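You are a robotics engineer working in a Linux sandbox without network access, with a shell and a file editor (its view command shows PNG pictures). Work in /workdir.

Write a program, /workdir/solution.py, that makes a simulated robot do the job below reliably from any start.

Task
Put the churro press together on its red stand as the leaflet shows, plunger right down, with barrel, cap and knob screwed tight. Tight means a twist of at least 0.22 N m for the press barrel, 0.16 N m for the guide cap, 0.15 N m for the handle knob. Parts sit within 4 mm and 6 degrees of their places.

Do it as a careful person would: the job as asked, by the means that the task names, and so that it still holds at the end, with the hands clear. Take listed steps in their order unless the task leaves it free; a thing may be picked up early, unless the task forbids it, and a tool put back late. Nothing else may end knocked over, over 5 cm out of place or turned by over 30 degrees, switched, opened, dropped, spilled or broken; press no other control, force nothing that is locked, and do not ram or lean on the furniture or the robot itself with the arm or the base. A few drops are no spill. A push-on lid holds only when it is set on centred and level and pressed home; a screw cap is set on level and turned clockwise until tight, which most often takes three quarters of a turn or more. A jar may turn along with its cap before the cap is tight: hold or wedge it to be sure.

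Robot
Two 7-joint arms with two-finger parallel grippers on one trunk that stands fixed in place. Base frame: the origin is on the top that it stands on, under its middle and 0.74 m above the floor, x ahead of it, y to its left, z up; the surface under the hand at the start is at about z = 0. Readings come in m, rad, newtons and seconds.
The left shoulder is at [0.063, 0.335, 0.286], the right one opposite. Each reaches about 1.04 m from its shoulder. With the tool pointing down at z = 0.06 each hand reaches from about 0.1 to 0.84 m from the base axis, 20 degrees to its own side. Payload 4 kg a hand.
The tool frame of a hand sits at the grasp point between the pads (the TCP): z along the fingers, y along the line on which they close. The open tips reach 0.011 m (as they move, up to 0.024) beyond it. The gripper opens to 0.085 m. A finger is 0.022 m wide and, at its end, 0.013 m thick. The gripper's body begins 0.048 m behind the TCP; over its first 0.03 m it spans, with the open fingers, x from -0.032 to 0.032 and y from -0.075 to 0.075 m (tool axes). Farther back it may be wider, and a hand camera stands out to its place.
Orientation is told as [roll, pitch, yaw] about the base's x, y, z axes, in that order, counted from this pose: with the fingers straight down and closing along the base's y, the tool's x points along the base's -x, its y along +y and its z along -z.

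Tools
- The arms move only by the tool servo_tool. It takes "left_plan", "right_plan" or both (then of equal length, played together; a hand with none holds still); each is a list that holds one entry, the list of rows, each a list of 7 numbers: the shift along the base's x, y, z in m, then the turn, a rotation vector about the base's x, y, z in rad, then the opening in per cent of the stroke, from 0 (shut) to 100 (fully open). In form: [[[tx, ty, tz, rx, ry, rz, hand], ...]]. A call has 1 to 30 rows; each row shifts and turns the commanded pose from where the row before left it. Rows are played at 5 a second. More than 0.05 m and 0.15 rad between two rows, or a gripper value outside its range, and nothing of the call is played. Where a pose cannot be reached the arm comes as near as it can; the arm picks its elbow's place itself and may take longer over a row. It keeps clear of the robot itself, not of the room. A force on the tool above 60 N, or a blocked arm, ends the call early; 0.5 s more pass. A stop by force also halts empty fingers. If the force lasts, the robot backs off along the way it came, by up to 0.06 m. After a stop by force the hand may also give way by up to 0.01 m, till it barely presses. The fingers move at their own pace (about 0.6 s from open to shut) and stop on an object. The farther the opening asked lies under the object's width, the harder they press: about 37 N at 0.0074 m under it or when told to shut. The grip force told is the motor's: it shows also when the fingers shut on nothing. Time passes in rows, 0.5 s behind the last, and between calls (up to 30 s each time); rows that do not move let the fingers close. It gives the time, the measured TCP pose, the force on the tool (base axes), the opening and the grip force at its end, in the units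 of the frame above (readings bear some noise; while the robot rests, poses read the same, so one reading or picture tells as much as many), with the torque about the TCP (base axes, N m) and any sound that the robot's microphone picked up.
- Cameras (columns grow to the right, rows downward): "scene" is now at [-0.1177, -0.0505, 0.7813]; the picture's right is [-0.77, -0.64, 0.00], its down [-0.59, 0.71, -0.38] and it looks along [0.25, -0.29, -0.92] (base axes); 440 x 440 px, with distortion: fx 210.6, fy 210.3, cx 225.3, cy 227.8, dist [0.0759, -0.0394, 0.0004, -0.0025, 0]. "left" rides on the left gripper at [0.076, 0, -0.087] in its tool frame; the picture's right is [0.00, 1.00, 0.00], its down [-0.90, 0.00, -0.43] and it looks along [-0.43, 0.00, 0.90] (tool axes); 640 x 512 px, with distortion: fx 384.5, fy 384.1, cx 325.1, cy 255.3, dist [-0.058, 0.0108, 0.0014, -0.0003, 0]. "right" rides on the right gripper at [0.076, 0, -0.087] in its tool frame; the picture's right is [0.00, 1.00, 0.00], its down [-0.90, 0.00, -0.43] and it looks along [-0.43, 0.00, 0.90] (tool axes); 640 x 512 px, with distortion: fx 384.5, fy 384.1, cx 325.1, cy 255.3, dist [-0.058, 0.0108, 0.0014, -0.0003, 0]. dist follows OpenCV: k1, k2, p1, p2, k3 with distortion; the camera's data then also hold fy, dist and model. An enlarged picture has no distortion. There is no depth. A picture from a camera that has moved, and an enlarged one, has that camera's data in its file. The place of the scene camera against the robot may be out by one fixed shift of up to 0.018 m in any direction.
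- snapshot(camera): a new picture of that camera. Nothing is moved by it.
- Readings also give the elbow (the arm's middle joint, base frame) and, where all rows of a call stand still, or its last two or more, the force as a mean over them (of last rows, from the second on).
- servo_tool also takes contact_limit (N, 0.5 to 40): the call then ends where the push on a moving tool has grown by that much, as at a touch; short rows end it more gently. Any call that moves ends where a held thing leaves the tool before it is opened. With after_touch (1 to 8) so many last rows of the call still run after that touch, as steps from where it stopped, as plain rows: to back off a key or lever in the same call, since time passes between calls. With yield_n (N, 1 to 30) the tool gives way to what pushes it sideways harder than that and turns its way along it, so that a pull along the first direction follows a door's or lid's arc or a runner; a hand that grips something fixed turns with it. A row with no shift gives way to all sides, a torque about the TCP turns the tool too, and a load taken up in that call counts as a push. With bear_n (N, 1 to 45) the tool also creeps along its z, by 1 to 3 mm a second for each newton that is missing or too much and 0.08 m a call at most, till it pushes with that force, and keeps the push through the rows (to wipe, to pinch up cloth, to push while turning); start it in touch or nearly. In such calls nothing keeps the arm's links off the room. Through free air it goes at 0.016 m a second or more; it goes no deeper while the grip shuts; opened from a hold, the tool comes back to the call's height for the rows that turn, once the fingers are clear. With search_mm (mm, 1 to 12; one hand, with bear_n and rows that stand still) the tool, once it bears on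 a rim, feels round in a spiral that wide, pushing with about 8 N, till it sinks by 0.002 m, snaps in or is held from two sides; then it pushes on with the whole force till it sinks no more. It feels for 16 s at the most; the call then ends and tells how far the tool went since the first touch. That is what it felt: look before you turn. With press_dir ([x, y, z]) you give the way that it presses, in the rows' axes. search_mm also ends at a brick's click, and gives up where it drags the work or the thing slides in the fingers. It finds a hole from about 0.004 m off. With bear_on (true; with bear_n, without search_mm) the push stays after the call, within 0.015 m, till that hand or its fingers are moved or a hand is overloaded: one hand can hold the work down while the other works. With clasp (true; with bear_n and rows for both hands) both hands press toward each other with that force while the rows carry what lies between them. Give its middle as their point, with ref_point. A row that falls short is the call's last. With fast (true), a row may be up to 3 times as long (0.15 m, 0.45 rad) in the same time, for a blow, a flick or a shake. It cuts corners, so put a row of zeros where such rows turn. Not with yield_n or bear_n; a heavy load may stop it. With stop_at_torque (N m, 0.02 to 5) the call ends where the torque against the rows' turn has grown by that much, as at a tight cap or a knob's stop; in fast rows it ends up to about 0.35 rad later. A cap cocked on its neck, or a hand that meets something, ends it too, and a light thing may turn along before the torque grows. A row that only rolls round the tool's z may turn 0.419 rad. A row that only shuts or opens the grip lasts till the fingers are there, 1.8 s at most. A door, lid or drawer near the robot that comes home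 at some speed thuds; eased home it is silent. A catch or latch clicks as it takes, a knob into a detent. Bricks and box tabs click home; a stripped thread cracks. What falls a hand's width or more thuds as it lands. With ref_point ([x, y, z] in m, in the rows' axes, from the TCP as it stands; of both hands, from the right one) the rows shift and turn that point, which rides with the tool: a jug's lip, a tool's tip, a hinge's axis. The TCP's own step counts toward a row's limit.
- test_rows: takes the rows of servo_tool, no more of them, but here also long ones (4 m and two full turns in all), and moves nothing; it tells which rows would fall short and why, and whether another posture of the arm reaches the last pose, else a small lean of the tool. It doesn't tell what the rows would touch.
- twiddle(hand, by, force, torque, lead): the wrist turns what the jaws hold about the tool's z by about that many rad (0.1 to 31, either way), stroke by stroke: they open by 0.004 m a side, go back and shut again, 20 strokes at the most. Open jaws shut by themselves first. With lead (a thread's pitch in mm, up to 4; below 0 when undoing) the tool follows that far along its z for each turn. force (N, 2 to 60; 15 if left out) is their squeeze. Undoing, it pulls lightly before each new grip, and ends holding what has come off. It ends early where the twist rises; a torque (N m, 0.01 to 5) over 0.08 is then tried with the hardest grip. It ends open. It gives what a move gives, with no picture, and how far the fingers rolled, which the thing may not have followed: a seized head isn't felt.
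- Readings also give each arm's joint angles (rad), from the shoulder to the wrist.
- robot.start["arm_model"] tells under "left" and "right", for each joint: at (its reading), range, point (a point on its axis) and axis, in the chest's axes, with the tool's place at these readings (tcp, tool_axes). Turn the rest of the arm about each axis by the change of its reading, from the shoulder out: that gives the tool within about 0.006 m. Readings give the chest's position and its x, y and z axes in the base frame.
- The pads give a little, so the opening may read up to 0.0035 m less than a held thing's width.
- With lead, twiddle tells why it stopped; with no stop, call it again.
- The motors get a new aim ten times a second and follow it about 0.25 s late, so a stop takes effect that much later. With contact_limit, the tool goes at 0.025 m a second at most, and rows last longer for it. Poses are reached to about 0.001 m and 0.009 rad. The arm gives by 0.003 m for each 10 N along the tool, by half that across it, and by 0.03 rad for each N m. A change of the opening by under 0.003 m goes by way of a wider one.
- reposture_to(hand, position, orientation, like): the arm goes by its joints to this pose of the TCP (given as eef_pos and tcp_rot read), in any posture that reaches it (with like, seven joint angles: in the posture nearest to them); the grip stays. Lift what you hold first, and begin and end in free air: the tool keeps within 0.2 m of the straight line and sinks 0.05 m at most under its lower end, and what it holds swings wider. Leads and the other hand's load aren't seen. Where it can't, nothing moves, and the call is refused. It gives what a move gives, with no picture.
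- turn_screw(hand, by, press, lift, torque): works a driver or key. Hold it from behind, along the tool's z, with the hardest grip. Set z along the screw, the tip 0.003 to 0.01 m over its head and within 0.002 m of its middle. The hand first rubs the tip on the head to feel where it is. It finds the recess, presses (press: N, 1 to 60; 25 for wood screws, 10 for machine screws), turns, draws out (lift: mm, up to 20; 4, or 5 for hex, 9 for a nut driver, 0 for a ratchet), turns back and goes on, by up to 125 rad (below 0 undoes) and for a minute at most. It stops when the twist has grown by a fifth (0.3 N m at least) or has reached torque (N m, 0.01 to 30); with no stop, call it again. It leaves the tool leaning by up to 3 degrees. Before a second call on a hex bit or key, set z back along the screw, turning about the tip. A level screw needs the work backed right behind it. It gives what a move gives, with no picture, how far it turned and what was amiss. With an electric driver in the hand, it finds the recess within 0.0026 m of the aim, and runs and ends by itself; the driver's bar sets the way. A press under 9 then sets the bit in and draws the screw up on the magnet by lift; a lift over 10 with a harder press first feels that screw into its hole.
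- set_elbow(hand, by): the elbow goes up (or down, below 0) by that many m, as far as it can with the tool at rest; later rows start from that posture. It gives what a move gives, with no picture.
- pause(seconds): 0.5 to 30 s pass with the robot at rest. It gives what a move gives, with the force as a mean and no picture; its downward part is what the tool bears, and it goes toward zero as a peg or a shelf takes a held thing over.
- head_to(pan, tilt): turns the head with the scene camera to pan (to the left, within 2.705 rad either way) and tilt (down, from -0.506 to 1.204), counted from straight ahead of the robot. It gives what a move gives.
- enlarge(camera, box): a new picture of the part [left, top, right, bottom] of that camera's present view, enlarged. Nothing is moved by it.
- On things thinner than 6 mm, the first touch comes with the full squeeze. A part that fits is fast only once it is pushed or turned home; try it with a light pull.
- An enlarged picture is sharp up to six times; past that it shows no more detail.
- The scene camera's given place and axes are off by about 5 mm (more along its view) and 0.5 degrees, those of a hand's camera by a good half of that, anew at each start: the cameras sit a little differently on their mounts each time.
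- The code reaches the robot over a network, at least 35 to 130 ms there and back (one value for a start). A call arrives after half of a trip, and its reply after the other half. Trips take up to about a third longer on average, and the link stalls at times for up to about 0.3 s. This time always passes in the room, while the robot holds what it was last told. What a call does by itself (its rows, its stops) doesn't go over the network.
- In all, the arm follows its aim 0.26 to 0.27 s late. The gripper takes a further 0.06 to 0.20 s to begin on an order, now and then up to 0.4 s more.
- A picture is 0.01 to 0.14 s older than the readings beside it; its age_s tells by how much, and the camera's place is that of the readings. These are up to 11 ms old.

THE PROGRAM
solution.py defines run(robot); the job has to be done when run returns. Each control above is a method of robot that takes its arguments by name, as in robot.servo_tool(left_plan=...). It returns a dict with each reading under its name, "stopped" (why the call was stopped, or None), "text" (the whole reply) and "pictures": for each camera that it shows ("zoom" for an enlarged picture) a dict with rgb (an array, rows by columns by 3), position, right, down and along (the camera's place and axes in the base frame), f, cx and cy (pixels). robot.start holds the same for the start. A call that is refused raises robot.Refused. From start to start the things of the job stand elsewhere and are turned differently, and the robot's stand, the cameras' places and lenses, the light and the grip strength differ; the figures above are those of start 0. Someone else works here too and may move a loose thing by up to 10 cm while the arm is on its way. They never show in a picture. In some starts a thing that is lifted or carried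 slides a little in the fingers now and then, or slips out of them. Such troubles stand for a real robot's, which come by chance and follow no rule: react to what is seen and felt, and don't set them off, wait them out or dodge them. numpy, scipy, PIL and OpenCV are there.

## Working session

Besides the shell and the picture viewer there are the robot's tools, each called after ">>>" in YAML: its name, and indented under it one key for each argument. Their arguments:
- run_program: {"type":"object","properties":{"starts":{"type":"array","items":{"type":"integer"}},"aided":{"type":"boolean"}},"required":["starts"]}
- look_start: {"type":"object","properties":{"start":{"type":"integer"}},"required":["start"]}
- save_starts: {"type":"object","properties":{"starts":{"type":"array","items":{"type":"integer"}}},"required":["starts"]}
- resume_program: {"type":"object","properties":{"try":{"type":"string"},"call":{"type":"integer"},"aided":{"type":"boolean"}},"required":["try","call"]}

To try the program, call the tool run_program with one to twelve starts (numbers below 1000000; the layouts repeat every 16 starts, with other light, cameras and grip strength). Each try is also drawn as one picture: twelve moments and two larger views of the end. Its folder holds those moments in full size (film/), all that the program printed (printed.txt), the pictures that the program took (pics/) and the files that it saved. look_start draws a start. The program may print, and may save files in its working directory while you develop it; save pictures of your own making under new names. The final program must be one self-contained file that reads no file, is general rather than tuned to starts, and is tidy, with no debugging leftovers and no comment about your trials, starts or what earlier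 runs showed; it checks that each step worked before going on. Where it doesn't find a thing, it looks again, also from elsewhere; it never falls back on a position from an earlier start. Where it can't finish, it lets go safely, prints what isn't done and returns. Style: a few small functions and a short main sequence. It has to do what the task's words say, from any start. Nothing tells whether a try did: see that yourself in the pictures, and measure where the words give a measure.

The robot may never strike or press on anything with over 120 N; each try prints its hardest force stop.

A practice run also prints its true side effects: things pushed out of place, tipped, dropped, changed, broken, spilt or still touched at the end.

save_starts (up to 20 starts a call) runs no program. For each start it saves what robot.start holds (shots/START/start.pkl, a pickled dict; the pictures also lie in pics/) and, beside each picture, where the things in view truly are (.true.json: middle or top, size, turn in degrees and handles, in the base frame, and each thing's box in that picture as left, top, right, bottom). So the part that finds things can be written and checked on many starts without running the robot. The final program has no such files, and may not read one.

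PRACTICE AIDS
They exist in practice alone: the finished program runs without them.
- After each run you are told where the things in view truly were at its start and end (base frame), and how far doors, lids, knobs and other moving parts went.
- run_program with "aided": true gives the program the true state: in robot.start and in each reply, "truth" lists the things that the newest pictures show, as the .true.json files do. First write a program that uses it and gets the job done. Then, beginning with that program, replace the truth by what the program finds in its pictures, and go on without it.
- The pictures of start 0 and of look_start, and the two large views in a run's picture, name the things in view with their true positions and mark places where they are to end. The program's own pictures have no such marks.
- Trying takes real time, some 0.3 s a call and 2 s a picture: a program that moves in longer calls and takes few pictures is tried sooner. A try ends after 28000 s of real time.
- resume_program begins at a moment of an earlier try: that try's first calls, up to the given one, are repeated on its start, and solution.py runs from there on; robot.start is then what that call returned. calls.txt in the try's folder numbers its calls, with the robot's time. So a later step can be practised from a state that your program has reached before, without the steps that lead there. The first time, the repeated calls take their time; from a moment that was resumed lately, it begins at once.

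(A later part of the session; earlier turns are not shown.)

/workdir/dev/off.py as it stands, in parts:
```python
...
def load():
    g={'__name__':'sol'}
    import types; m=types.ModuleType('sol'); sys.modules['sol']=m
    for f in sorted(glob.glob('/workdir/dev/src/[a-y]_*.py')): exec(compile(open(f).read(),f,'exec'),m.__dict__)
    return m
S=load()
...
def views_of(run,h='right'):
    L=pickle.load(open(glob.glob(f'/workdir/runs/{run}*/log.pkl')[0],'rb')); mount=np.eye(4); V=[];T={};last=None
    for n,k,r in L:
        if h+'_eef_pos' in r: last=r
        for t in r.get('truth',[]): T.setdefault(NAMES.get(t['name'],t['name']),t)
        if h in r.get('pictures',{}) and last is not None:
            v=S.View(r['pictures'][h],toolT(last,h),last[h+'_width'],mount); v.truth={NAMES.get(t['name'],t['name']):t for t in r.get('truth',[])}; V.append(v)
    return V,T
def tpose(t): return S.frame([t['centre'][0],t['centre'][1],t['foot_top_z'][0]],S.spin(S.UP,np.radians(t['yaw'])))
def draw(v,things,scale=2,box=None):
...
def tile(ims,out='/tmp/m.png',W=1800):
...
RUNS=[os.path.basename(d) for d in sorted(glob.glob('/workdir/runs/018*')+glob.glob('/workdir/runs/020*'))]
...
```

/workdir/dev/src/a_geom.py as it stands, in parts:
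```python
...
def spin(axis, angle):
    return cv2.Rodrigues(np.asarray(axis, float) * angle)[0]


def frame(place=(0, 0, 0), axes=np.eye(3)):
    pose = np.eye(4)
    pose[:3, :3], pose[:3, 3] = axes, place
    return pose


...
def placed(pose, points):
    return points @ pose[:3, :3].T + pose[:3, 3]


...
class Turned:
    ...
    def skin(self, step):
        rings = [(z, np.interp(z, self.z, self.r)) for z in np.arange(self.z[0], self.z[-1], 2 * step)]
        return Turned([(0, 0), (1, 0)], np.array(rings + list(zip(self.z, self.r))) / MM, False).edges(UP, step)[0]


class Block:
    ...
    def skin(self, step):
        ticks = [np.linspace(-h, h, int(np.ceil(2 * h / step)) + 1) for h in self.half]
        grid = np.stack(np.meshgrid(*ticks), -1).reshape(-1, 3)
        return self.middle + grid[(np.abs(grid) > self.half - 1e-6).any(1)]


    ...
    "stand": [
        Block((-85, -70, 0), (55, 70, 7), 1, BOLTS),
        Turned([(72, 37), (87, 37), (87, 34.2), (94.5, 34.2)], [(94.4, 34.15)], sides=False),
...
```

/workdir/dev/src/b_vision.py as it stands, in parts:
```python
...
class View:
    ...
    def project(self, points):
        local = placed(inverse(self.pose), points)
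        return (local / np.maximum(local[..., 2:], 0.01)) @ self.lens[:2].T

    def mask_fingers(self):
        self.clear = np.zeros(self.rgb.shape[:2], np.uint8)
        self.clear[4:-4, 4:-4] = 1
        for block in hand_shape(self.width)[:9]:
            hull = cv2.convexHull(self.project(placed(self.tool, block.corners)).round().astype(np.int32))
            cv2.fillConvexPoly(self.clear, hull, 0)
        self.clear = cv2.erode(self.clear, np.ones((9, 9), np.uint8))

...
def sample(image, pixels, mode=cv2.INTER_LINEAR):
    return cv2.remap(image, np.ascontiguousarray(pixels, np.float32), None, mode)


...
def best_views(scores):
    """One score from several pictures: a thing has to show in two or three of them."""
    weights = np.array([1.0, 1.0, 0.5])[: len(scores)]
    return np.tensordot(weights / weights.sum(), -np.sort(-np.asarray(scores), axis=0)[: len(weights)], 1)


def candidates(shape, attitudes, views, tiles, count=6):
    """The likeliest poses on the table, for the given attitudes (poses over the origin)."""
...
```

View /tmp/m.png

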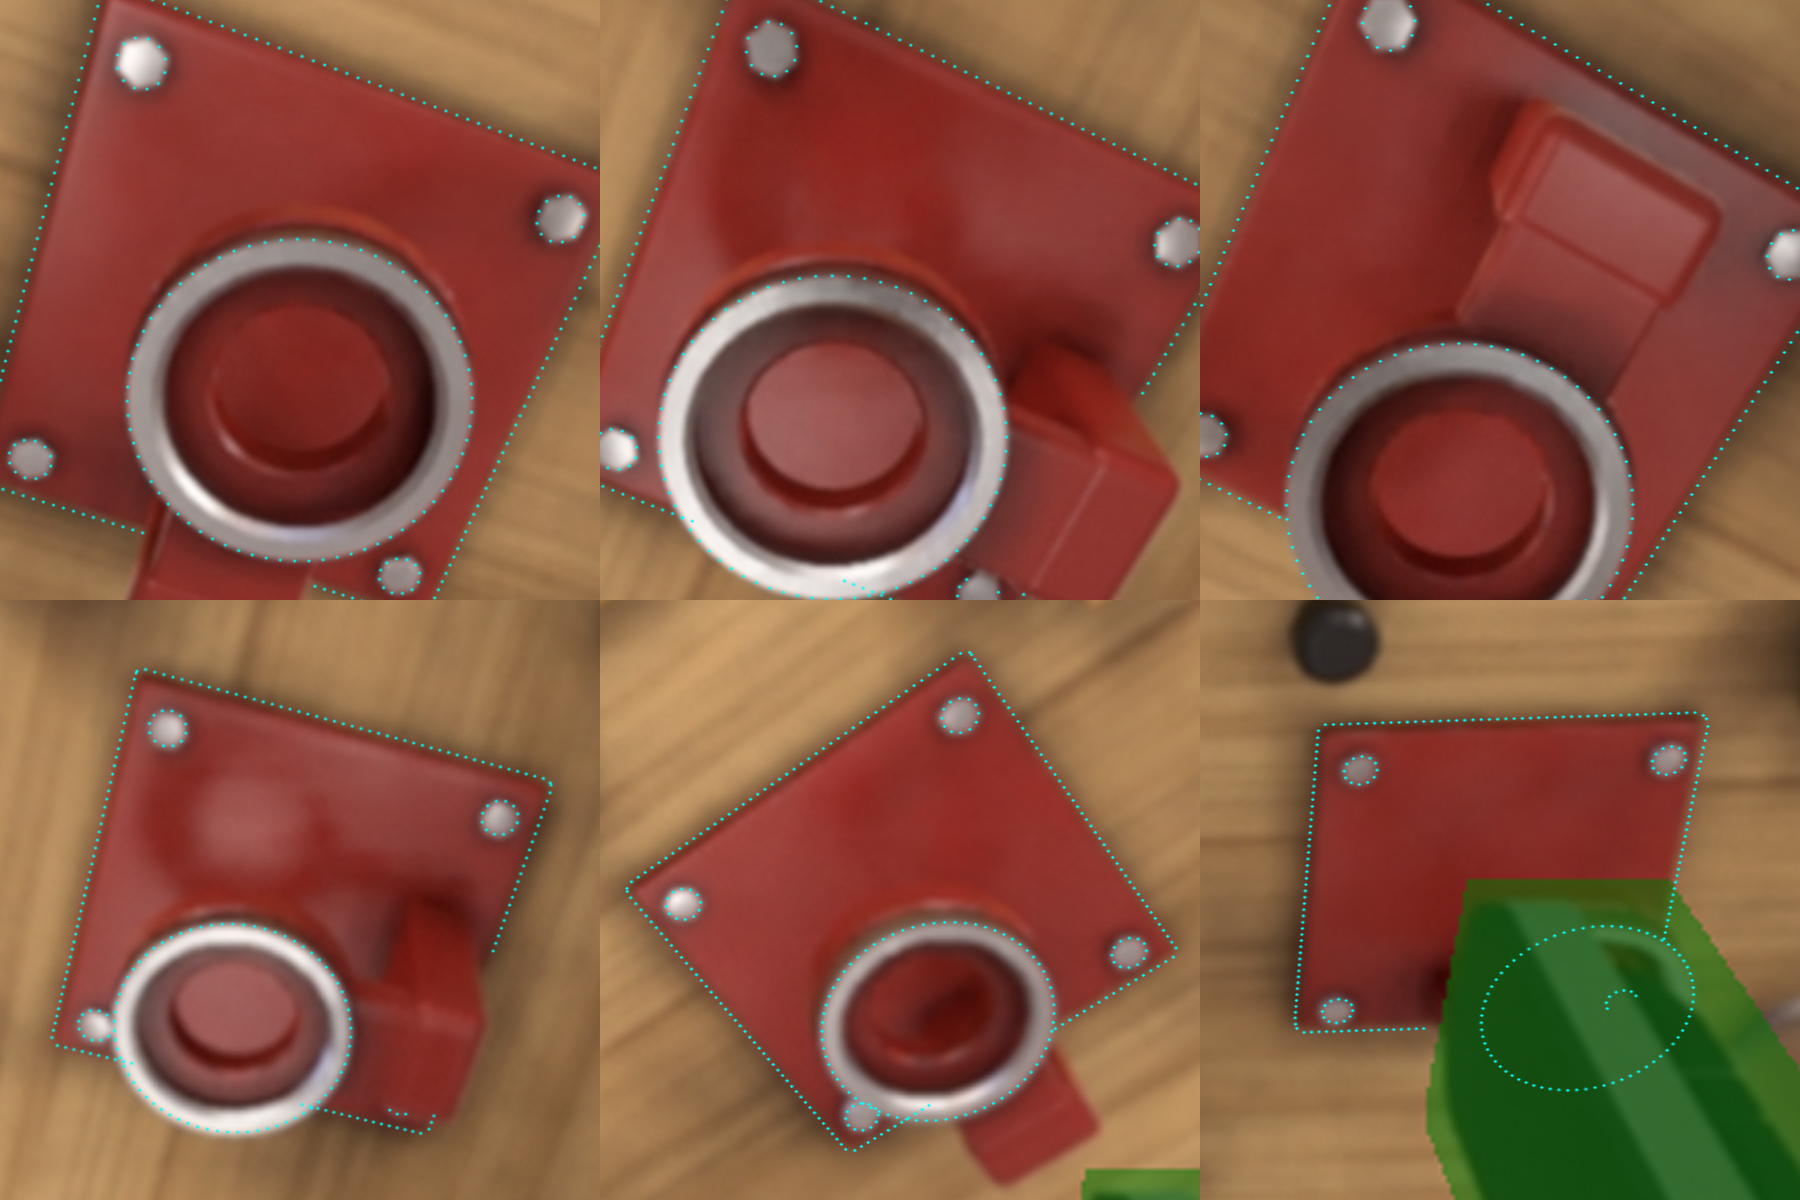

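```bash
cd /workdir; sed -i 's/Block((-85, -70, 0), (55, 70, 7), 1, BOLTS)/Block((-84.5, -69.5, 0), (54.5, 69.5, 7), 1, BOLTS)/' dev/src/a_geom.py; cat >> dev/off.py <<'E'
def calibrated(run):
    V,T=views_of(run); pose,m=pickle.load(open('/workdir/dev/cal.pkl','rb'))[run]; V[0].mount[:]=m
    for v in V: v.mask_fingers()
    return V,T,pose
E
cat > /tmp/t5.py <<'E'
import sys; sys.path.insert(0,'/workdir/dev')
from off import *
V,T,st=calibrated('020_start41')
print({k:(t['centre'],t['yaw']) for k,t in T.items() if k in S.SHAPES})
tile([draw(v,[(k,tpose(t)) for k,t in T.items() if k in S.SHAPES][:0]+[('stand',st)],0.93) for v in V[:6]])
E
python3 /tmp/t5.py
```

```text
{'nozzle': ([0.098, -0.636, 0.025], 85.0), 'plunger': ([0.167, -0.326, 0.083], -69.0), 'handle': ([0.288, -0.61, 0.01], 13.0), 'barrel': ([0.12, -0.734, 0.058], 157.0), 'cap': ([0.283, -0.448, 0.015], -38.0), 'rest': ([0.248, -0.69, 0.017], 90.0), 'knob': ([0.124, -0.396, 0.015], -101.0)}
```

View /tmp/m.png

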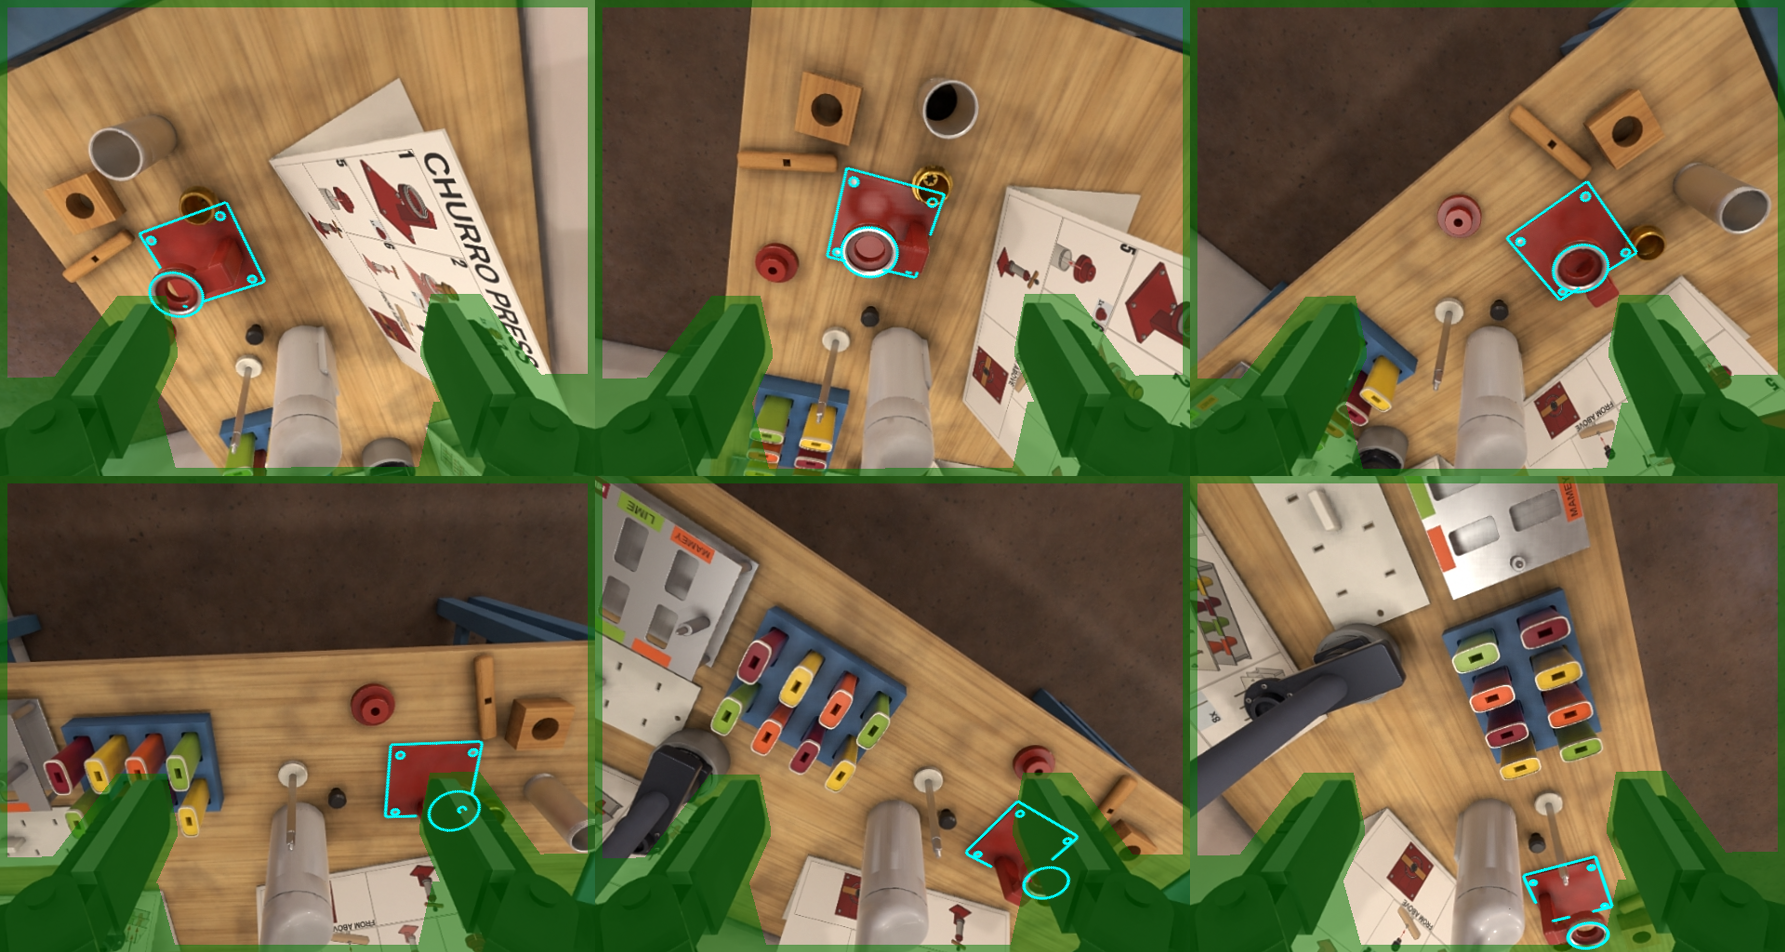

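```bash
cd /workdir; cat > /tmp/t6.py <<'E'
import sys; sys.path.insert(0,'/workdir/dev')
from off import *
import itertools
for run in RUNS[6:12]:
    V,T,st=calibrated(run); V=V[:6]
    tiles=[st[:3,3]+[i*S.TILE,j*S.TILE,0] for i in range(-2,3) for j in range(-4,5)]
    line=run
    for name in ['nozzle','barrel','plunger','cap','handle','knob','rest']:
        t=time.time()
        att=[S.frame(axes=S.spin(S.UP,a)) for a in (np.radians(np.arange(0,180,10)) if name=='handle' else np.radians(np.arange(0,90,15)) if name=='rest' else [0])]
        C=S.candidates(S.SHAPES[name],att,V,tiles,5); t1=time.time()-t; o=[]
        for sc,p in C:
            p,sup=S.fit(S.SHAPES[name],p,V,S.ON_TABLE,(4,3,2,1.5))
            o.append((round(float(sc),2),round(float(S.best_views(sup)),2),int(np.linalg.norm(p[:2,3]-T[name]['centre'][:2])*1e3)))
        print(run[4:],name.ljust(8),round(t1,1),round(time.time()-t-t1,1),o)
E
python3 /tmp/t6.py
```

```text
start35 nozzle   1.1 0.8 [(0.57, 0.48, 1), (0.34, 0.23, 589), (0.32, 0.24, 432), (0.3, 0.21, 586), (0.29, 0.21, 91)]
start35 barrel   0.8 0.6 [(0.52, 0.48, 0), (0.33, 0.34, 531), (0.28, 0.22, 172), (0.25, 0.23, 308), (0.25, 0.19, 554)]
start35 plunger  0.9 0.7 [(0.64, 0.61, 1), (0.32, 0.3, 13), (0.3, 0.27, 130), (0.27, 0.18, 316), (0.23, 0.22, 194)]
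start35 cap      0.8 0.5 [(0.72, 0.64, 2), (0.36, 0.23, 375), (0.29, 0.19, 442), (0.29, 0.24, 122), (0.29, 0.19, 214)]
start35 handle   9.6 0.6 [(0.57, 0.48, 1), (0.46, 0.42, 249), (0.44, 0.37, 134), (0.4, 0.35, 95), (0.38, 0.33, 230)]
start35 knob     0.7 0.6 [(0.66, 0.63, 1), (0.37, 0.31, 160), (0.37, 0.21, 260), (0.37, 0.27, 115), (0.34, 0.25, 339)]
start35 rest     4.2 0.7 [(0.57, 0.64, 0), (0.33, 0.26, 511), (0.32, 0.22, 556), (0.32, 0.3, 0), (0.25, 0.21, 374)]
start36 nozzle   0.9 0.6 [(0.64, 0.42, 1), (0.39, 0.22, 339), (0.37, 0.21, 520), (0.33, 0.22, 530), (0.32, 0.2, 119)]
start36 barrel   0.7 0.5 [(0.58, 0.52, 1), (0.29, 0.3, 617), (0.28, 0.18, 219), (0.27, 0.21, 633), (0.25, 0.21, 398)]
start36 plunger  0.7 0.5 [(0.67, 0.6, 0), (0.38, 0.24, 13), (0.25, 0.22, 110), (0.25, 0.19, 151), (0.21, 0.19, 103)]
start36 cap      0.7 0.6 [(0.73, 0.63, 0), (0.38, 0.25, 314), (0.36, 0.21, 343), (0.31, 0.21, 227), (0.29, 0.17, 207)]
start36 handle   8.6 0.4 [(0.56, 0.48, 2), (0.52, 0.45, 357), (0.5, 0.47, 353), (0.45, 0.39, 257), (0.45, 0.39, 242)]
start36 knob     0.6 0.6 [(0.6, 0.54, 0), (0.42, 0.25, 134), (0.38, 0.18, 318), (0.37, 0.26, 295), (0.3, 0.23, 270)]
start36 rest     4.0 0.7 [(0.55, 0.57, 0), (0.37, 0.24, 548), (0.37, 0.23, 556), (0.31, 0.26, 1), (0.26, 0.18, 312)]
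start37 nozzle   0.9 0.6 [(0.55, 0.55, 0), (0.39, 0.24, 473), (0.34, 0.22, 599), (0.3, 0.19, 102), (0.27, 0.13, 256)]
start37 barrel   0.7 0.5 [(0.52, 0.47, 1), (0.29, 0.18, 230), (0.28, 0.29, 606), (0.26, 0.19, 376), (0.24, 0.21, 630)]
start37 plunger  0.7 0.5 [(0.61, 0.55, 0), (0.28, 0.23, 235), (0.25, 0.18, 190), (0.23, 0.25, 255), (0.21, 0.18, 280)]
start37 cap      0.7 0.5 [(0.71, 0.61, 0), (0.37, 0.25, 393), (0.3, 0.17, 487), (0.29, 0.19, 291), (0.28, 0.18, 400)]
start37 handle   8.8 0.5 [(0.57, 0.45, 4), (0.45, 0.41, 258), (0.42, 0.34, 167), (0.41, 0.4, 149), (0.41, 0.23, 248)]
start37 knob     0.6 0.5 [(0.62, 0.58, 0), (0.41, 0.25, 196), (0.38, 0.18, 283), (0.3, 0.23, 204), (0.29, 0.16, 320)]
start37 rest     4.0 0.6 [(0.57, 0.56, 0), (0.36, 0.26, 555), (0.34, 0.24, 511), (0.3, 0.27, 1), (0.24, 0.15, 389)]
start38 nozzle   0.9 0.5 [(0.6, 0.46, 4), (0.4, 0.26, 283), (0.3, 0.2, 253), (0.3, 0.23, 62), (0.28, 0.2, 198)]
start38 barrel   0.7 0.7 [(0.61, 0.51, 0), (0.26, 0.18, 122), (0.26, 0.21, 128), (0.24, 0.13, 300), (0.23, 0.2, 212)]
start38 plunger  0.9 0.5 [(0.53, 0.53, 0), (0.3, 0.26, 141), (0.29, 0.26, 202), (0.24, 0.19, 205), (0.22, 0.21, 576)]
start38 cap      0.9 0.5 [(0.67, 0.61, 1), (0.42, 0.3, 206), (0.35, 0.25, 229), (0.34, 0.25, 284), (0.3, 0.2, 238)]
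start38 handle   11.0 0.6 [(0.6, 0.35, 1), (0.46, 0.42, 331), (0.45, 0.42, 347), (0.41, 0.37, 131), (0.41, 0.29, 128)]
start38 knob     1.0 0.6 [(0.68, 0.62, 0), (0.42, 0.22, 273), (0.4, 0.21, 110), (0.37, 0.27, 135), (0.35, 0.24, 329)]
start38 rest     5.1 0.8 [(0.51, 0.58, 0), (0.3, 0.3, 508), (0.27, 0.21, 196), (0.26, 0.27, 147), (0.26, 0.19, 174)]
start39 nozzle   0.9 0.6 [(0.55, 0.49, 1), (0.4, 0.26, 140), (0.36, 0.21, 135), (0.32, 0.21, 255), (0.3, 0.2, 110)]
start39 barrel   0.8 0.5 [(0.6, 0.56, 1), (0.29, 0.31, 192), (0.27, 0.19, 151), (0.26, 0.23, 116), (0.25, 0.21, 64)]
start39 plunger  0.9 0.5 [(0.58, 0.54, 0), (0.26, 0.27, 123), (0.22, 0.17, 190), (0.21, 0.21, 124), (0.2, 0.16, 464)]
start39 cap      0.8 0.5 [(0.69, 0.6, 1), (0.4, 0.29, 282), (0.36, 0.27, 137), (0.34, 0.22, 220), (0.3, 0.2, 192)]
start39 handle   11.3 0.6 [(0.58, 0.43, 3), (0.44, 0.41, 211), (0.41, 0.43, 35), (0.4, 0.31, 269), (0.39, 0.41, 241)]
start39 knob     0.7 0.5 [(0.62, 0.53, 0), (0.42, 0.2, 316), (0.4, 0.23, 221), (0.32, 0.29, 83), (0.31, 0.21, 181)]
start39 rest     4.6 0.6 [(0.56, 0.6, 0), (0.29, 0.3, 1), (0.27, 0.28, 525), (0.26, 0.19, 284), (0.26, 0.26, 131)]
start40 nozzle   0.9 0.6 [(0.62, 0.53, 1), (0.4, 0.24, 286), (0.3, 0.22, 146), (0.3, 0.23, 235), (0.29, 0.2, 555)]
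start40 barrel   1.0 0.5 [(0.57, 0.51, 1), (0.3, 0.21, 172), (0.28, 0.22, 404), (0.24, 0.21, 180), (0.23, 0.15, 196)]
start40 plunger  0.8 0.5 [(0.62, 0.6, 0), (0.32, 0.28, 184), (0.3, 0.27, 241), (0.27, 0.17, 289), (0.25, 0.23, 303)]
start40 cap      0.8 0.5 [(0.7, 0.58, 1), (0.43, 0.28, 340), (0.37, 0.24, 291), (0.32, 0.25, 326), (0.29, 0.19, 282)]
start40 handle   9.1 0.5 [(0.54, 0.4, 1), (0.5, 0.41, 242), (0.41, 0.39, 369), (0.41, 0.3, 88), (0.41, 0.32, 156)]
start40 knob     0.7 0.5 [(0.67, 0.61, 0), (0.44, 0.26, 92), (0.41, 0.2, 318), (0.34, 0.22, 93), (0.3, 0.25, 210)]
start40 rest     4.8 0.6 [(0.59, 0.61, 1), (0.33, 0.29, 523), (0.31, 0.32, 2), (0.29, 0.22, 219), (0.29, 0.27, 515)]
```

```bash
cd /workdir; cat > /tmp/t7.py <<'E'
import sys; sys.path.insert(0,'/workdir/dev')
from off import *
np.set_printoptions(precision=2,suppress=True,linewidth=150)
def tint(rgb):
    l=np.log(rgb.astype(np.float32)+8); return np.stack([l[...,0]-l[...,1],l[...,1]-l[...,2],l.mean(-1)],-1)
R={};W=[]
for run in RUNS:
    V,T,st=calibrated(run)
    for v in V:
        t=tint(v.rgb[::4,::4]).reshape(-1,3); m=(abs(t[:,0]-.27)<.15)&(abs(t[:,1]-.45)<.22)&(t[:,2]>4.3); v.wood=np.median(t[m],0)
    W.append(np.r_[np.mean([v.wood for v in V],0),np.std([v.wood for v in V],0)])
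    for name in ['stand','nozzle','barrel','plunger','cap','handle','knob','rest']:
        p=st if name=='stand' else tpose(T[name]); P=S.placed(p,np.vstack([s.skin(0.005) for s in S.SHAPES[name]])); 
        c=[]
        for v in V:
            u=v.project(P)[:,None]; ok=S.sample(v.clear,u,0)[:,0]>0
            if ok.mean()>.9: c.append(np.median(tint(S.sample(v.rgb,u)[:,0][ok]),0)-v.wood)
        R.setdefault(name,[]).append(np.median(c,0)); R.setdefault(name+'1',[]).extend(c)
print(np.array(W))
for k,c in R.items(): print(k.ljust(9),np.mean(c,0),np.std(c,0),np.min(c,0),np.max(c,0))
E
python3 /tmp/t7.py
```

```text
[[0.25 0.39 4.92 0.   0.   0.04]
 [0.26 0.42 4.67 0.01 0.   0.04]
 [0.18 0.33 5.14 0.   0.01 0.07]
 [0.23 0.41 4.9  0.01 0.   0.05]
 [0.22 0.36 5.06 0.   0.   0.05]
 [0.2  0.36 4.94 0.   0.   0.05]
 [0.28 0.43 4.84 0.01 0.   0.08]
 [0.27 0.39 5.   0.   0.   0.05]
 [0.2  0.37 4.87 0.   0.   0.05]
 [0.26 0.39 4.86 0.   0.01 0.05]
 [0.22 0.37 4.93 0.   0.   0.06]
 [0.22 0.37 4.98 0.   0.01 0.06]
 [0.27 0.42 4.81 0.01 0.   0.08]
 [0.2  0.39 4.91 0.   0.   0.06]
 [0.25 0.39 4.86 0.   0.   0.06]
 [0.22 0.37 4.85 0.01 0.   0.05]
 [0.23 0.35 4.8  0.   0.01 0.05]
 [0.22 0.38 4.96 0.   0.   0.06]]
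stand     [ 0.52 -0.27 -0.48] [0.06 0.01 0.03] [ 0.41 -0.29 -0.52] [ 0.62 -0.25 -0.42]
stand1    [ 0.53 -0.27 -0.47] [0.11 0.02 0.1 ] [ 0.29 -0.32 -0.75] [ 0.74 -0.22 -0.19]
nozzle    [ 0.12  0.46 -0.65] [0.02 0.03 0.1 ] [ 0.09  0.39 -0.82] [ 0.16  0.51 -0.5 ]
nozzle1   [ 0.1   0.4  -0.59] [0.08 0.21 0.26] [-0.17 -0.34 -0.93] [0.25 0.63 0.26]
barrel    [-0.03 -0.13 -0.24] [0.01 0.03 0.04] [-0.05 -0.19 -0.33] [-0.   -0.07 -0.18]
barrel1   [-0.03 -0.13 -0.24] [0.02 0.03 0.06] [-0.07 -0.21 -0.39] [ 0.02 -0.05 -0.13]
plunger   [-0.07 -0.18 -0.1 ] [0.01 0.03 0.07] [-0.09 -0.22 -0.22] [-0.04 -0.12  0.01]
plunger1  [-0.07 -0.19 -0.13] [0.02 0.03 0.08] [-0.1  -0.25 -0.33] [-0.01 -0.12  0.02]
cap       [ 0.51 -0.14 -0.47] [0.06 0.02 0.05] [ 0.36 -0.18 -0.54] [ 0.59 -0.12 -0.37]
cap1      [ 0.49 -0.15 -0.46] [0.13 0.04 0.11] [ 0.21 -0.24 -0.8 ] [ 0.67 -0.08 -0.18]
handle    [ 0.09  0.12 -0.14] [0.   0.01 0.04] [ 0.08  0.11 -0.22] [ 0.09  0.14 -0.08]
handle1   [ 0.09  0.12 -0.13] [0.01 0.01 0.07] [ 0.07  0.09 -0.34] [0.11 0.15 0.02]
knob      [-0.03 -0.14 -0.84] [0.01 0.03 0.08] [-0.05 -0.17 -1.06] [-0.01 -0.08 -0.74]
knob1     [-0.04 -0.14 -0.83] [0.03 0.05 0.17] [-0.18 -0.34 -1.1 ] [ 0.   -0.05  0.2 ]
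rest      [ 0.11  0.12 -0.18] [0.   0.01 0.07] [ 0.1   0.12 -0.39] [ 0.12  0.14 -0.11]
rest1     [ 0.11  0.12 -0.21] [0.01 0.01 0.11] [ 0.08  0.08 -0.56] [ 0.14  0.15 -0.06]
```

```bash
cd /workdir; python3 - <<'E'
import pickle,glob
for run in ['010','011','012','013','014','015','016','017']:
    try: L=pickle.load(open(glob.glob(f'runs/{run}*/log.pkl')[0],'rb'))
    except Exception as e: print(run,e); continue
    prev=None
    for n,k,r in L:
        if n=='twiddle' or 'search_mm' in k or (r.get('stopped') and run in('010',)):
            print(run,n,{a:b for a,b in k.items() if 'plan' not in a},'q7',prev and prev['right_joint angles'],'->',r['right_joint angles'],r['right_eef_pos'],'dt',prev and round(r['time_s']-prev['time_s'],1),'STOP',r['stopped'],'|',[l[:230] for l in r['text'].split('\n') if not l.startswith(('left_','right_','chest','head','time_s','right joints'))],[x for x in r if not x.startswith(('left_','right_','chest','head'))])
        if 'right_eef_pos' in r: prev=r
E
```

```text
010 servo_tool {'contact_limit': 4} q7 [-1.133, 0.077, 0.026, 2.344, -0.005, 0.719, -0.415] -> [-1.183, 0.188, -0.026, 2.417, 0.005, 0.536, -0.426] [0.1575, -0.5486, 0.1197] dt 2.5 STOP stopped in row 5 (right hand): the force on the tool changed by as much as was asked; the commanded pose now lies on the row's line, as far along as the tool got | ["stopped in row 5 (right hand): the force on the tool changed by as much as was asked; the commanded pose now lies on the row's line, as far along as the tool got"] ['stopped', 'text', 'time_s', "right joints allow a turn about the tool's z of", 'stopped in row 5 (right hand)', 'truth', 'pictures']
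010 servo_tool {'contact_limit': 4} q7 [-1.098, -0.049, 0.051, 2.217, 0.012, 0.974, -0.433] -> [-1.091, -0.003, 0.054, 2.269, 0.012, 0.874, -0.435] [0.1578, -0.5502, 0.1956] dt 1.9 STOP stopped in row 4 (right hand): the force on the tool changed by as much as was asked; the commanded pose now lies on the row's line, as far along as the tool got | ["stopped in row 4 (right hand): the force on the tool changed by as much as was asked; the commanded pose now lies on the row's line, as far along as the tool got"] ['stopped', 'text', 'time_s', "right joints allow a turn about the tool's z of", 'stopped in row 4 (right hand)', 'truth', 'pictures']
010 twiddle {'hand': 'right', 'by': 12, 'force': 25, 'torque': 0.35, 'lead': 2} q7 [-1.045, 0.002, 0.117, 2.267, -0.005, 0.88, -2.808] -> [-0.757, -0.012, 0.401, 2.29, 0.005, 0.857, -2.255] [0.1581, -0.5499, 0.1928] dt 58.4 STOP None | ['fingers rolled: 12.008', 'strokes: 5'] ['stopped', 'text', 'time_s', 'fingers rolled', 'strokes', 'truth', 'pictures']
010 twiddle {'hand': 'right', 'by': 12, 'force': 25, 'torque': 0.35, 'lead': 2} q7 [-0.757, -0.012, 0.401, 2.29, 0.005, 0.857, -2.255] -> [-0.712, -0.007, 0.449, 2.286, 0.002, 0.862, -0.73] [0.1581, -0.5497, 0.1923] dt 24.3 STOP the twist at the wrist rose to the torque asked for | ['fingers rolled: 1.222', 'strokes: 3', 'stopped: the twist at the wrist rose to the torque asked for'] ['stopped', 'text', 'time_s', 'fingers rolled', 'strokes', 'truth', 'pictures']
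012 twiddle {'hand': 'right', 'by': 14, 'force': 25, 'torque': 0.26, 'lead': 2} q7 [-0.813, -0.094, 0.318, 2.18, 0.033, 1.045, -0.456] -> [-0.775, -0.086, 0.344, 2.189, 0.044, 1.031, -1.915] [0.1577, -0.5501, 0.2348] dt 63.1 STOP None | ['fingers rolled: 13.998', 'strokes: 6'] ['stopped', 'text', 'time_s', 'fingers rolled', 'strokes', 'truth', 'pictures']
012 twiddle {'hand': 'right', 'by': 14, 'force': 25, 'torque': 0.26, 'lead': 2} q7 [-0.775, -0.086, 0.344, 2.189, 0.044, 1.031, -1.915] -> [-0.548, -0.098, 0.555, 2.196, 0.068, 1.03, 0.557] [0.1579, -0.55, 0.2338] dt 25.7 STOP the twist at the wrist rose to the torque asked for | ['fingers rolled: 1.361', 'strokes: 3', 'stopped: the twist at the wrist rose to the torque asked for'] ['stopped', 'text', 'time_s', 'fingers rolled', 'strokes', 'truth', 'pictures']
016 twiddle {'hand': 'right', 'by': 10, 'force': 20, 'torque': 0.24, 'lead': 1.0} q7 [-0.661, -0.171, 0.412, 2.019, 0.072, 1.279, -0.522] -> [-0.705, -0.169, 0.384, 2.026, 0.061, 1.271, -1.07] [0.1574, -0.5494, 0.2998] dt 46.4 STOP None | ['fingers rolled: 10.001', 'strokes: 5'] ['stopped', 'text', 'time_s', 'fingers rolled', 'strokes', 'truth', 'pictures']
016 twiddle {'hand': 'right', 'by': 10, 'force': 20, 'torque': 0.24, 'lead': 1.0} q7 [-0.705, -0.169, 0.384, 2.026, 0.061, 1.271, -1.07] -> [-0.785, -0.162, 0.323, 2.026, 0.045, 1.267, -1.618] [0.1571, -0.5498, 0.2986] dt 48.5 STOP None | ['fingers rolled: 10.001', 'strokes: 5'] ['stopped', 'text', 'time_s', 'fingers rolled', 'strokes', 'truth', 'pictures']
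016 twiddle {'hand': 'right', 'by': 10, 'force': 20, 'torque': 0.24, 'lead': 1.0} q7 [-0.785, -0.162, 0.323, 2.026, 0.045, 1.267, -1.618] -> [-0.86, -0.166, 0.251, 2.037, 0.04, 1.25, -2.19] [0.1576, -0.5492, 0.2972] dt 46.2 STOP None | ['fingers rolled: 10.001', 'strokes: 4'] ['stopped', 'text', 'time_s', 'fingers rolled', 'strokes', 'truth', 'pictures']
016 twiddle {'hand': 'right', 'by': 10, 'force': 20, 'torque': 0.24, 'lead': 1.0} q7 [-0.86, -0.166, 0.251, 2.037, 0.04, 1.25, -2.19] -> [-0.852, -0.171, 0.251, 2.042, 0.051, 1.248, -2.054] [0.1563, -0.5492, 0.2971] dt 56.4 STOP the twist at the wrist rose to the torque asked for | ['fingers rolled: 9.163', 'strokes: 5', 'stopped: the twist at the wrist rose to the torque asked for'] ['stopped', 'text', 'time_s', 'fingers rolled', 'strokes', 'truth', 'pictures']
017 servo_tool {'bear_n': 6, 'search_mm': 4} q7 [-0.644, -0.176, 0.424, 2.016, 0.07, 1.292, -0.534] -> [-0.649, -0.164, 0.443, 2.012, 0.061, 1.288, -0.51] [0.1572, -0.551, 0.302] dt 7.5 STOP stopped in row 3 (right hand): it sank and bears again, or is held from two sides; the commanded pose is now the measured one | ['the right tool went since the first touch: [-0.0019, -0.0033, -0.0019]', 'stopped in row 3 (right hand): it sank and bears again, or is held from two sides; the commanded pose is now the measured one'] ['stopped', 'text', 'time_s', "right joints allow a turn about the tool's z of", 'the right tool went since the first touch', 'stopped in row 3 (right hand)', 'truth', 'pictures']
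017 servo_tool {'bear_n': 6, 'search_mm': 4} q7 [-0.639, -0.182, 0.408, 2.019, 0.087, 1.288, -0.552] -> [-0.644, -0.168, 0.435, 2.014, 0.072, 1.285, -0.511] [0.1574, -0.5508, 0.3021] dt 6.5 STOP stopped in row 3 (right hand): it sank and bears again, or is held from two sides; the commanded pose is now the measured one | ['the right tool went since the first touch: [-0.001, -0.0036, -0.0017]', 'stopped in row 3 (right hand): it sank and bears again, or is held from two sides; the commanded pose is now the measured one'] ['stopped', 'text', 'time_s', "right joints allow a turn about the tool's z of", 'the right tool went since the first touch', 'stopped in row 3 (right hand)', 'truth', 'pictures']
017 servo_tool {'bear_n': 6, 'search_mm': 4} q7 [-0.621, -0.175, 0.443, 2.025, 0.082, 1.274, -0.538] -> [-0.627, -0.162, 0.464, 2.058, 0.07, 1.225, -0.506] [0.1571, -0.5524, 0.2879] dt 6.2 STOP stopped in row 3 (right hand): it sank and bears again, or is held from two sides; the commanded pose is now the measured one | ['the right tool went since the first touch: [-0.0012, -0.0007, -0.0001]', 'stops so far: 3, the hardest at 78 N', 'stopped in row 3 (right hand): it sank and bears again, or is held from two sides; the commanded pose is now the measured one'] ['stopped', 'text', 'time_s', "right joints allow a turn about the tool's z of", 'the right tool went since the first touch', 'stops so far', 'stopped in row 3 (right hand)', 'truth', 'pictures']
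017 servo_tool {'bear_n': 6, 'search_mm': 4} q7 [-0.62, -0.183, 0.433, 2.026, 0.089, 1.272, -0.552] -> [-0.623, -0.171, 0.44, 2.065, 0.087, 1.22, -0.557] [0.1585, -0.5508, 0.2879] dt 11.4 STOP stopped in row 3 (right hand): it sank and bears again, or is held from two sides; the commanded pose is now the measured one | ['the right tool went since the first touch: [-0.0001, 0.0007, 0.0]', 'stops so far: 3, the hardest at 78 N', 'stopped in row 3 (right hand): it sank and bears again, or is held from two sides; the commanded pose is now the measured one'] ['stopped', 'text', 'time_s', "right joints allow a turn about the tool's z of", 'the right tool went since the first touch', 'stops so far', 'stopped in row 3 (right hand)', 'truth', 'pictures']
017 servo_tool {'bear_n': 6, 'search_mm': 4} q7 [-0.62, -0.183, 0.436, 2.026, 0.087, 1.274, -0.552] -> [-0.623, -0.178, 0.447, 2.068, 0.082, 1.216, -0.536] [0.1578, -0.5502, 0.2877] dt 7.9 STOP stopped in row 3 (right hand): it sank and bears again, or is held from two sides; the commanded pose is now the measured one | ['the right tool went since the first touch: [-0.0006, 0.0007, 0.0001]', 'stops so far: 3, the hardest at 78 N', 'stopped in row 3 (right hand): it sank and bears again, or is held from two sides; the commanded pose is now the measured one'] ['stopped', 'text', 'time_s', "right joints allow a turn about the tool's z of", 'the right tool went since the first touch', 'stops so far', 'stopped in row 3 (right hand)', 'truth', 'pictures']
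017 servo_tool {'bear_n': 6, 'search_mm': 4} q7 [-0.618, -0.171, 0.436, 2.018, 0.086, 1.281, -0.552] -> [-0.63, -0.145, 0.487, 2.042, 0.044, 1.243, -0.476] [0.1586, -0.552, 0.2879] dt 3.6 STOP stopped in row 3 (right hand): it sank and bears again, or is held from two sides; the commanded pose is now the measured one | ['the right tool went since the first touch: [-0.001, -0.0015, -0.0137]', 'stops so far: 3, the hardest at 78 N', 'stopped in row 3 (right hand): it sank and bears again, or is held from two sides; the commanded pose is now the measured one'] ['stopped', 'text', 'time_s', "right joints allow a turn about the tool's z of", 'the right tool went since the first touch', 'stops so far', 'stopped in row 3 (right hand)', 'truth', 'pictures']
017 servo_tool {'bear_n': 6, 'search_mm': 4} q7 [-0.618, -0.199, 0.424, 2.039, 0.098, 1.26, -0.572] -> [-0.623, -0.192, 0.447, 2.079, 0.084, 1.206, -0.543] [0.1572, -0.5498, 0.288] dt 8.6 STOP stopped in row 3 (right hand): it sank and bears again, or is held from two sides; the commanded pose is now the measured one | ['the right tool went since the first touch: [-0.0009, 0.0004, 0.0003]', 'stops so far: 3, the hardest at 78 N', 'stopped in row 3 (right hand): it sank and bears again, or is held from two sides; the commanded pose is now the measured one'] ['stopped', 'text', 'time_s', "right joints allow a turn about the tool's z of", 'the right tool went since the first touch', 'stops so far', 'stopped in row 3 (right hand)', 'truth', 'pictures']
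017 twiddle {'hand': 'right', 'by': -18, 'force': 25, 'lead': -2} q7 [-0.51, -0.099, 0.597, 2.196, 0.068, 1.031, -0.503] -> [1.028, -1.119, 0.855, 2.194, 0.778, 1.798, 2.978] [0.1577, -0.5498, 0.2393] dt 73.0 STOP None | ['stops so far: 3, the hardest at 78 N', 'fingers rolled: -14.329', 'strokes: 6'] ['stopped', 'text', 'time_s', 'stops so far', 'fingers rolled', 'strokes', 'truth', 'pictures']
017 twiddle {'hand': 'right', 'by': -18, 'force': 25, 'lead': -2} q7 [1.028, -1.119, 0.855, 2.194, 0.778, 1.798, 2.978] -> [1.065, -1.159, 0.812, 2.173, 0.768, 1.859, 2.937] [0.1581, -0.5499, 0.2453] dt 64.7 STOP None | ['stops so far: 3, the hardest at 78 N', 'fingers rolled: -9.442', 'strokes: 6'] ['stopped', 'text', 'time_s', 'stops so far', 'fingers rolled', 'strokes', 'truth', 'pictures']
017 twiddle {'hand': 'right', 'by': -18, 'force': 25, 'lead': -2} q7 [1.065, -1.159, 0.812, 2.173, 0.768, 1.859, 2.937] -> [1.105, -1.185, 0.782, 2.145, 0.757, 1.923, 2.897] [0.1563, -0.5518, 0.2526] dt 69.3 STOP it has come off its thread and is still held | ['stops so far: 3, the hardest at 78 N', 'fingers rolled: -12.566', 'strokes: 5', 'stopped: it has come off its thread and is still held'] ['stopped', 'text', 'time_s', 'stops so far', 'fingers rolled', 'strokes', 'truth', 'pictures']
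017 servo_tool {'bear_n': 6, 'search_mm': 4} q7 [1.211, -1.243, 0.681, 2.142, 0.728, 2.028, 3.047] -> [1.215, -1.271, 0.693, 2.162, 0.749, 2.032, 3.044] [0.1576, -0.5502, 0.2485] dt 5.7 STOP stopped in row 3 (right hand): it sank and bears again, or is held from two sides; the commanded pose is now the measured one | ['the right tool went since the first touch: [-0.0012, -0.0042, -0.0109]', 'stops so far: 3, the hardest at 78 N', 'stopped in row 3 (right hand): it sank and bears again, or is held from two sides; the commanded pose is now the measured one'] ['stopped', 'text', 'time_s', "right joints allow a turn about the tool's z of", 'the right tool went since the first touch', 'stops so far', 'stopped in row 3 (right hand)', 'truth', 'pictures']
017 servo_tool {'bear_n': 6, 'search_mm': 4} q7 [1.234, -1.264, 0.672, 2.171, 0.735, 2.032, 3.04] -> [1.241, -1.286, 0.677, 2.164, 0.745, 2.054, 3.032] [0.1586, -0.5499, 0.2478] dt 17.2 STOP None | ['the right tool went since the first touch: [-0.0011, -0.0062, -0.003]', 'stops so far: 3, the hardest at 78 N'] ['stopped', 'text', 'time_s', "right joints allow a turn about the tool's z of", 'the right tool went since the first touch', 'stops so far', 'truth', 'pictures']
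017 servo_tool {'bear_n': 6, 'search_mm': 4} q7 [1.241, -1.257, 0.677, 2.168, 0.737, 2.039, 3.047] -> [1.251, -1.285, 0.674, 2.162, 0.742, 2.059, 3.044] [0.1596, -0.5489, 0.2488] dt 17.2 STOP None | ['right hand out of reach, approached as far as the arm can: row 3 (row 3: joint 6, 7 at its end (1 is at the shoulder); short by 0.0 m and 0.0 rad)', 'the right tool went since the first touch: [-0.0005, -0.0032, -0.0031]', 'stops so far: 3, the hardest at 78 N'] ['stopped', 'text', 'time_s', 'right hand out of reach, approached as far as the arm can', "right joints allow a turn about the tool's z of", 'the right tool went since the first touch', 'stops so far', 'truth', 'pictures']
017 servo_tool {'bear_n': 6, 'search_mm': 4} q7 [1.258, -1.269, 0.677, 2.162, 0.733, 2.047, 3.051] -> [1.258, -1.279, 0.679, 2.166, 0.744, 2.058, 3.053] [0.1607, -0.5484, 0.2483] dt 6.7 STOP stopped in row 3 (right hand): it sank and bears again, or is held from two sides; the commanded pose is now the measured one | ['right hand out of reach, approached as far as the arm can: row 3 (row 3: joint 6, 7 at its end (1 is at the shoulder); short by 0.0 m and 0.0 rad)', 'the right tool went since the first touch: [-0.0014, -0.0037, -0.0026]', 'stops so far: 3, the hardest at 78 N', 'stopped in row 3 (right hand): it sank and bears again, or is held from two sides; the commanded pose is now the measured one'] ['stopped', 'text', 'time_s', 'right hand out of reach, approached as far as the arm can', "right joints allow a turn about the tool's z of", 'the right tool went since the first touch', 'stops so far', 'stopped in row 3 (right hand)', 'truth', 'pictures']
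017 servo_tool {'bear_n': 6, 'search_mm': 4} q7 [1.26, -1.267, 0.675, 2.169, 0.735, 2.047, 3.053] -> [1.269, -1.281, 0.675, 2.171, 0.744, 2.059, 3.053] [0.1618, -0.5476, 0.2477] dt 17.4 STOP None | ['right hand out of reach, approached as far as the arm can: row 3 (row 3: joint 6, 7 at its end (1 is at the shoulder); short by 0.0 m and 0.0 rad)', 'the right tool went since the first touch: [-0.0001, -0.0011, -0.0013]', 'stops so far: 3, the hardest at 78 N'] ['stopped', 'text', 'time_s', 'right hand out of reach, approached as far as the arm can', "right joints allow a turn about the tool's z of", 'the right tool went since the first touch', 'stops so far', 'truth', 'pictures']
```

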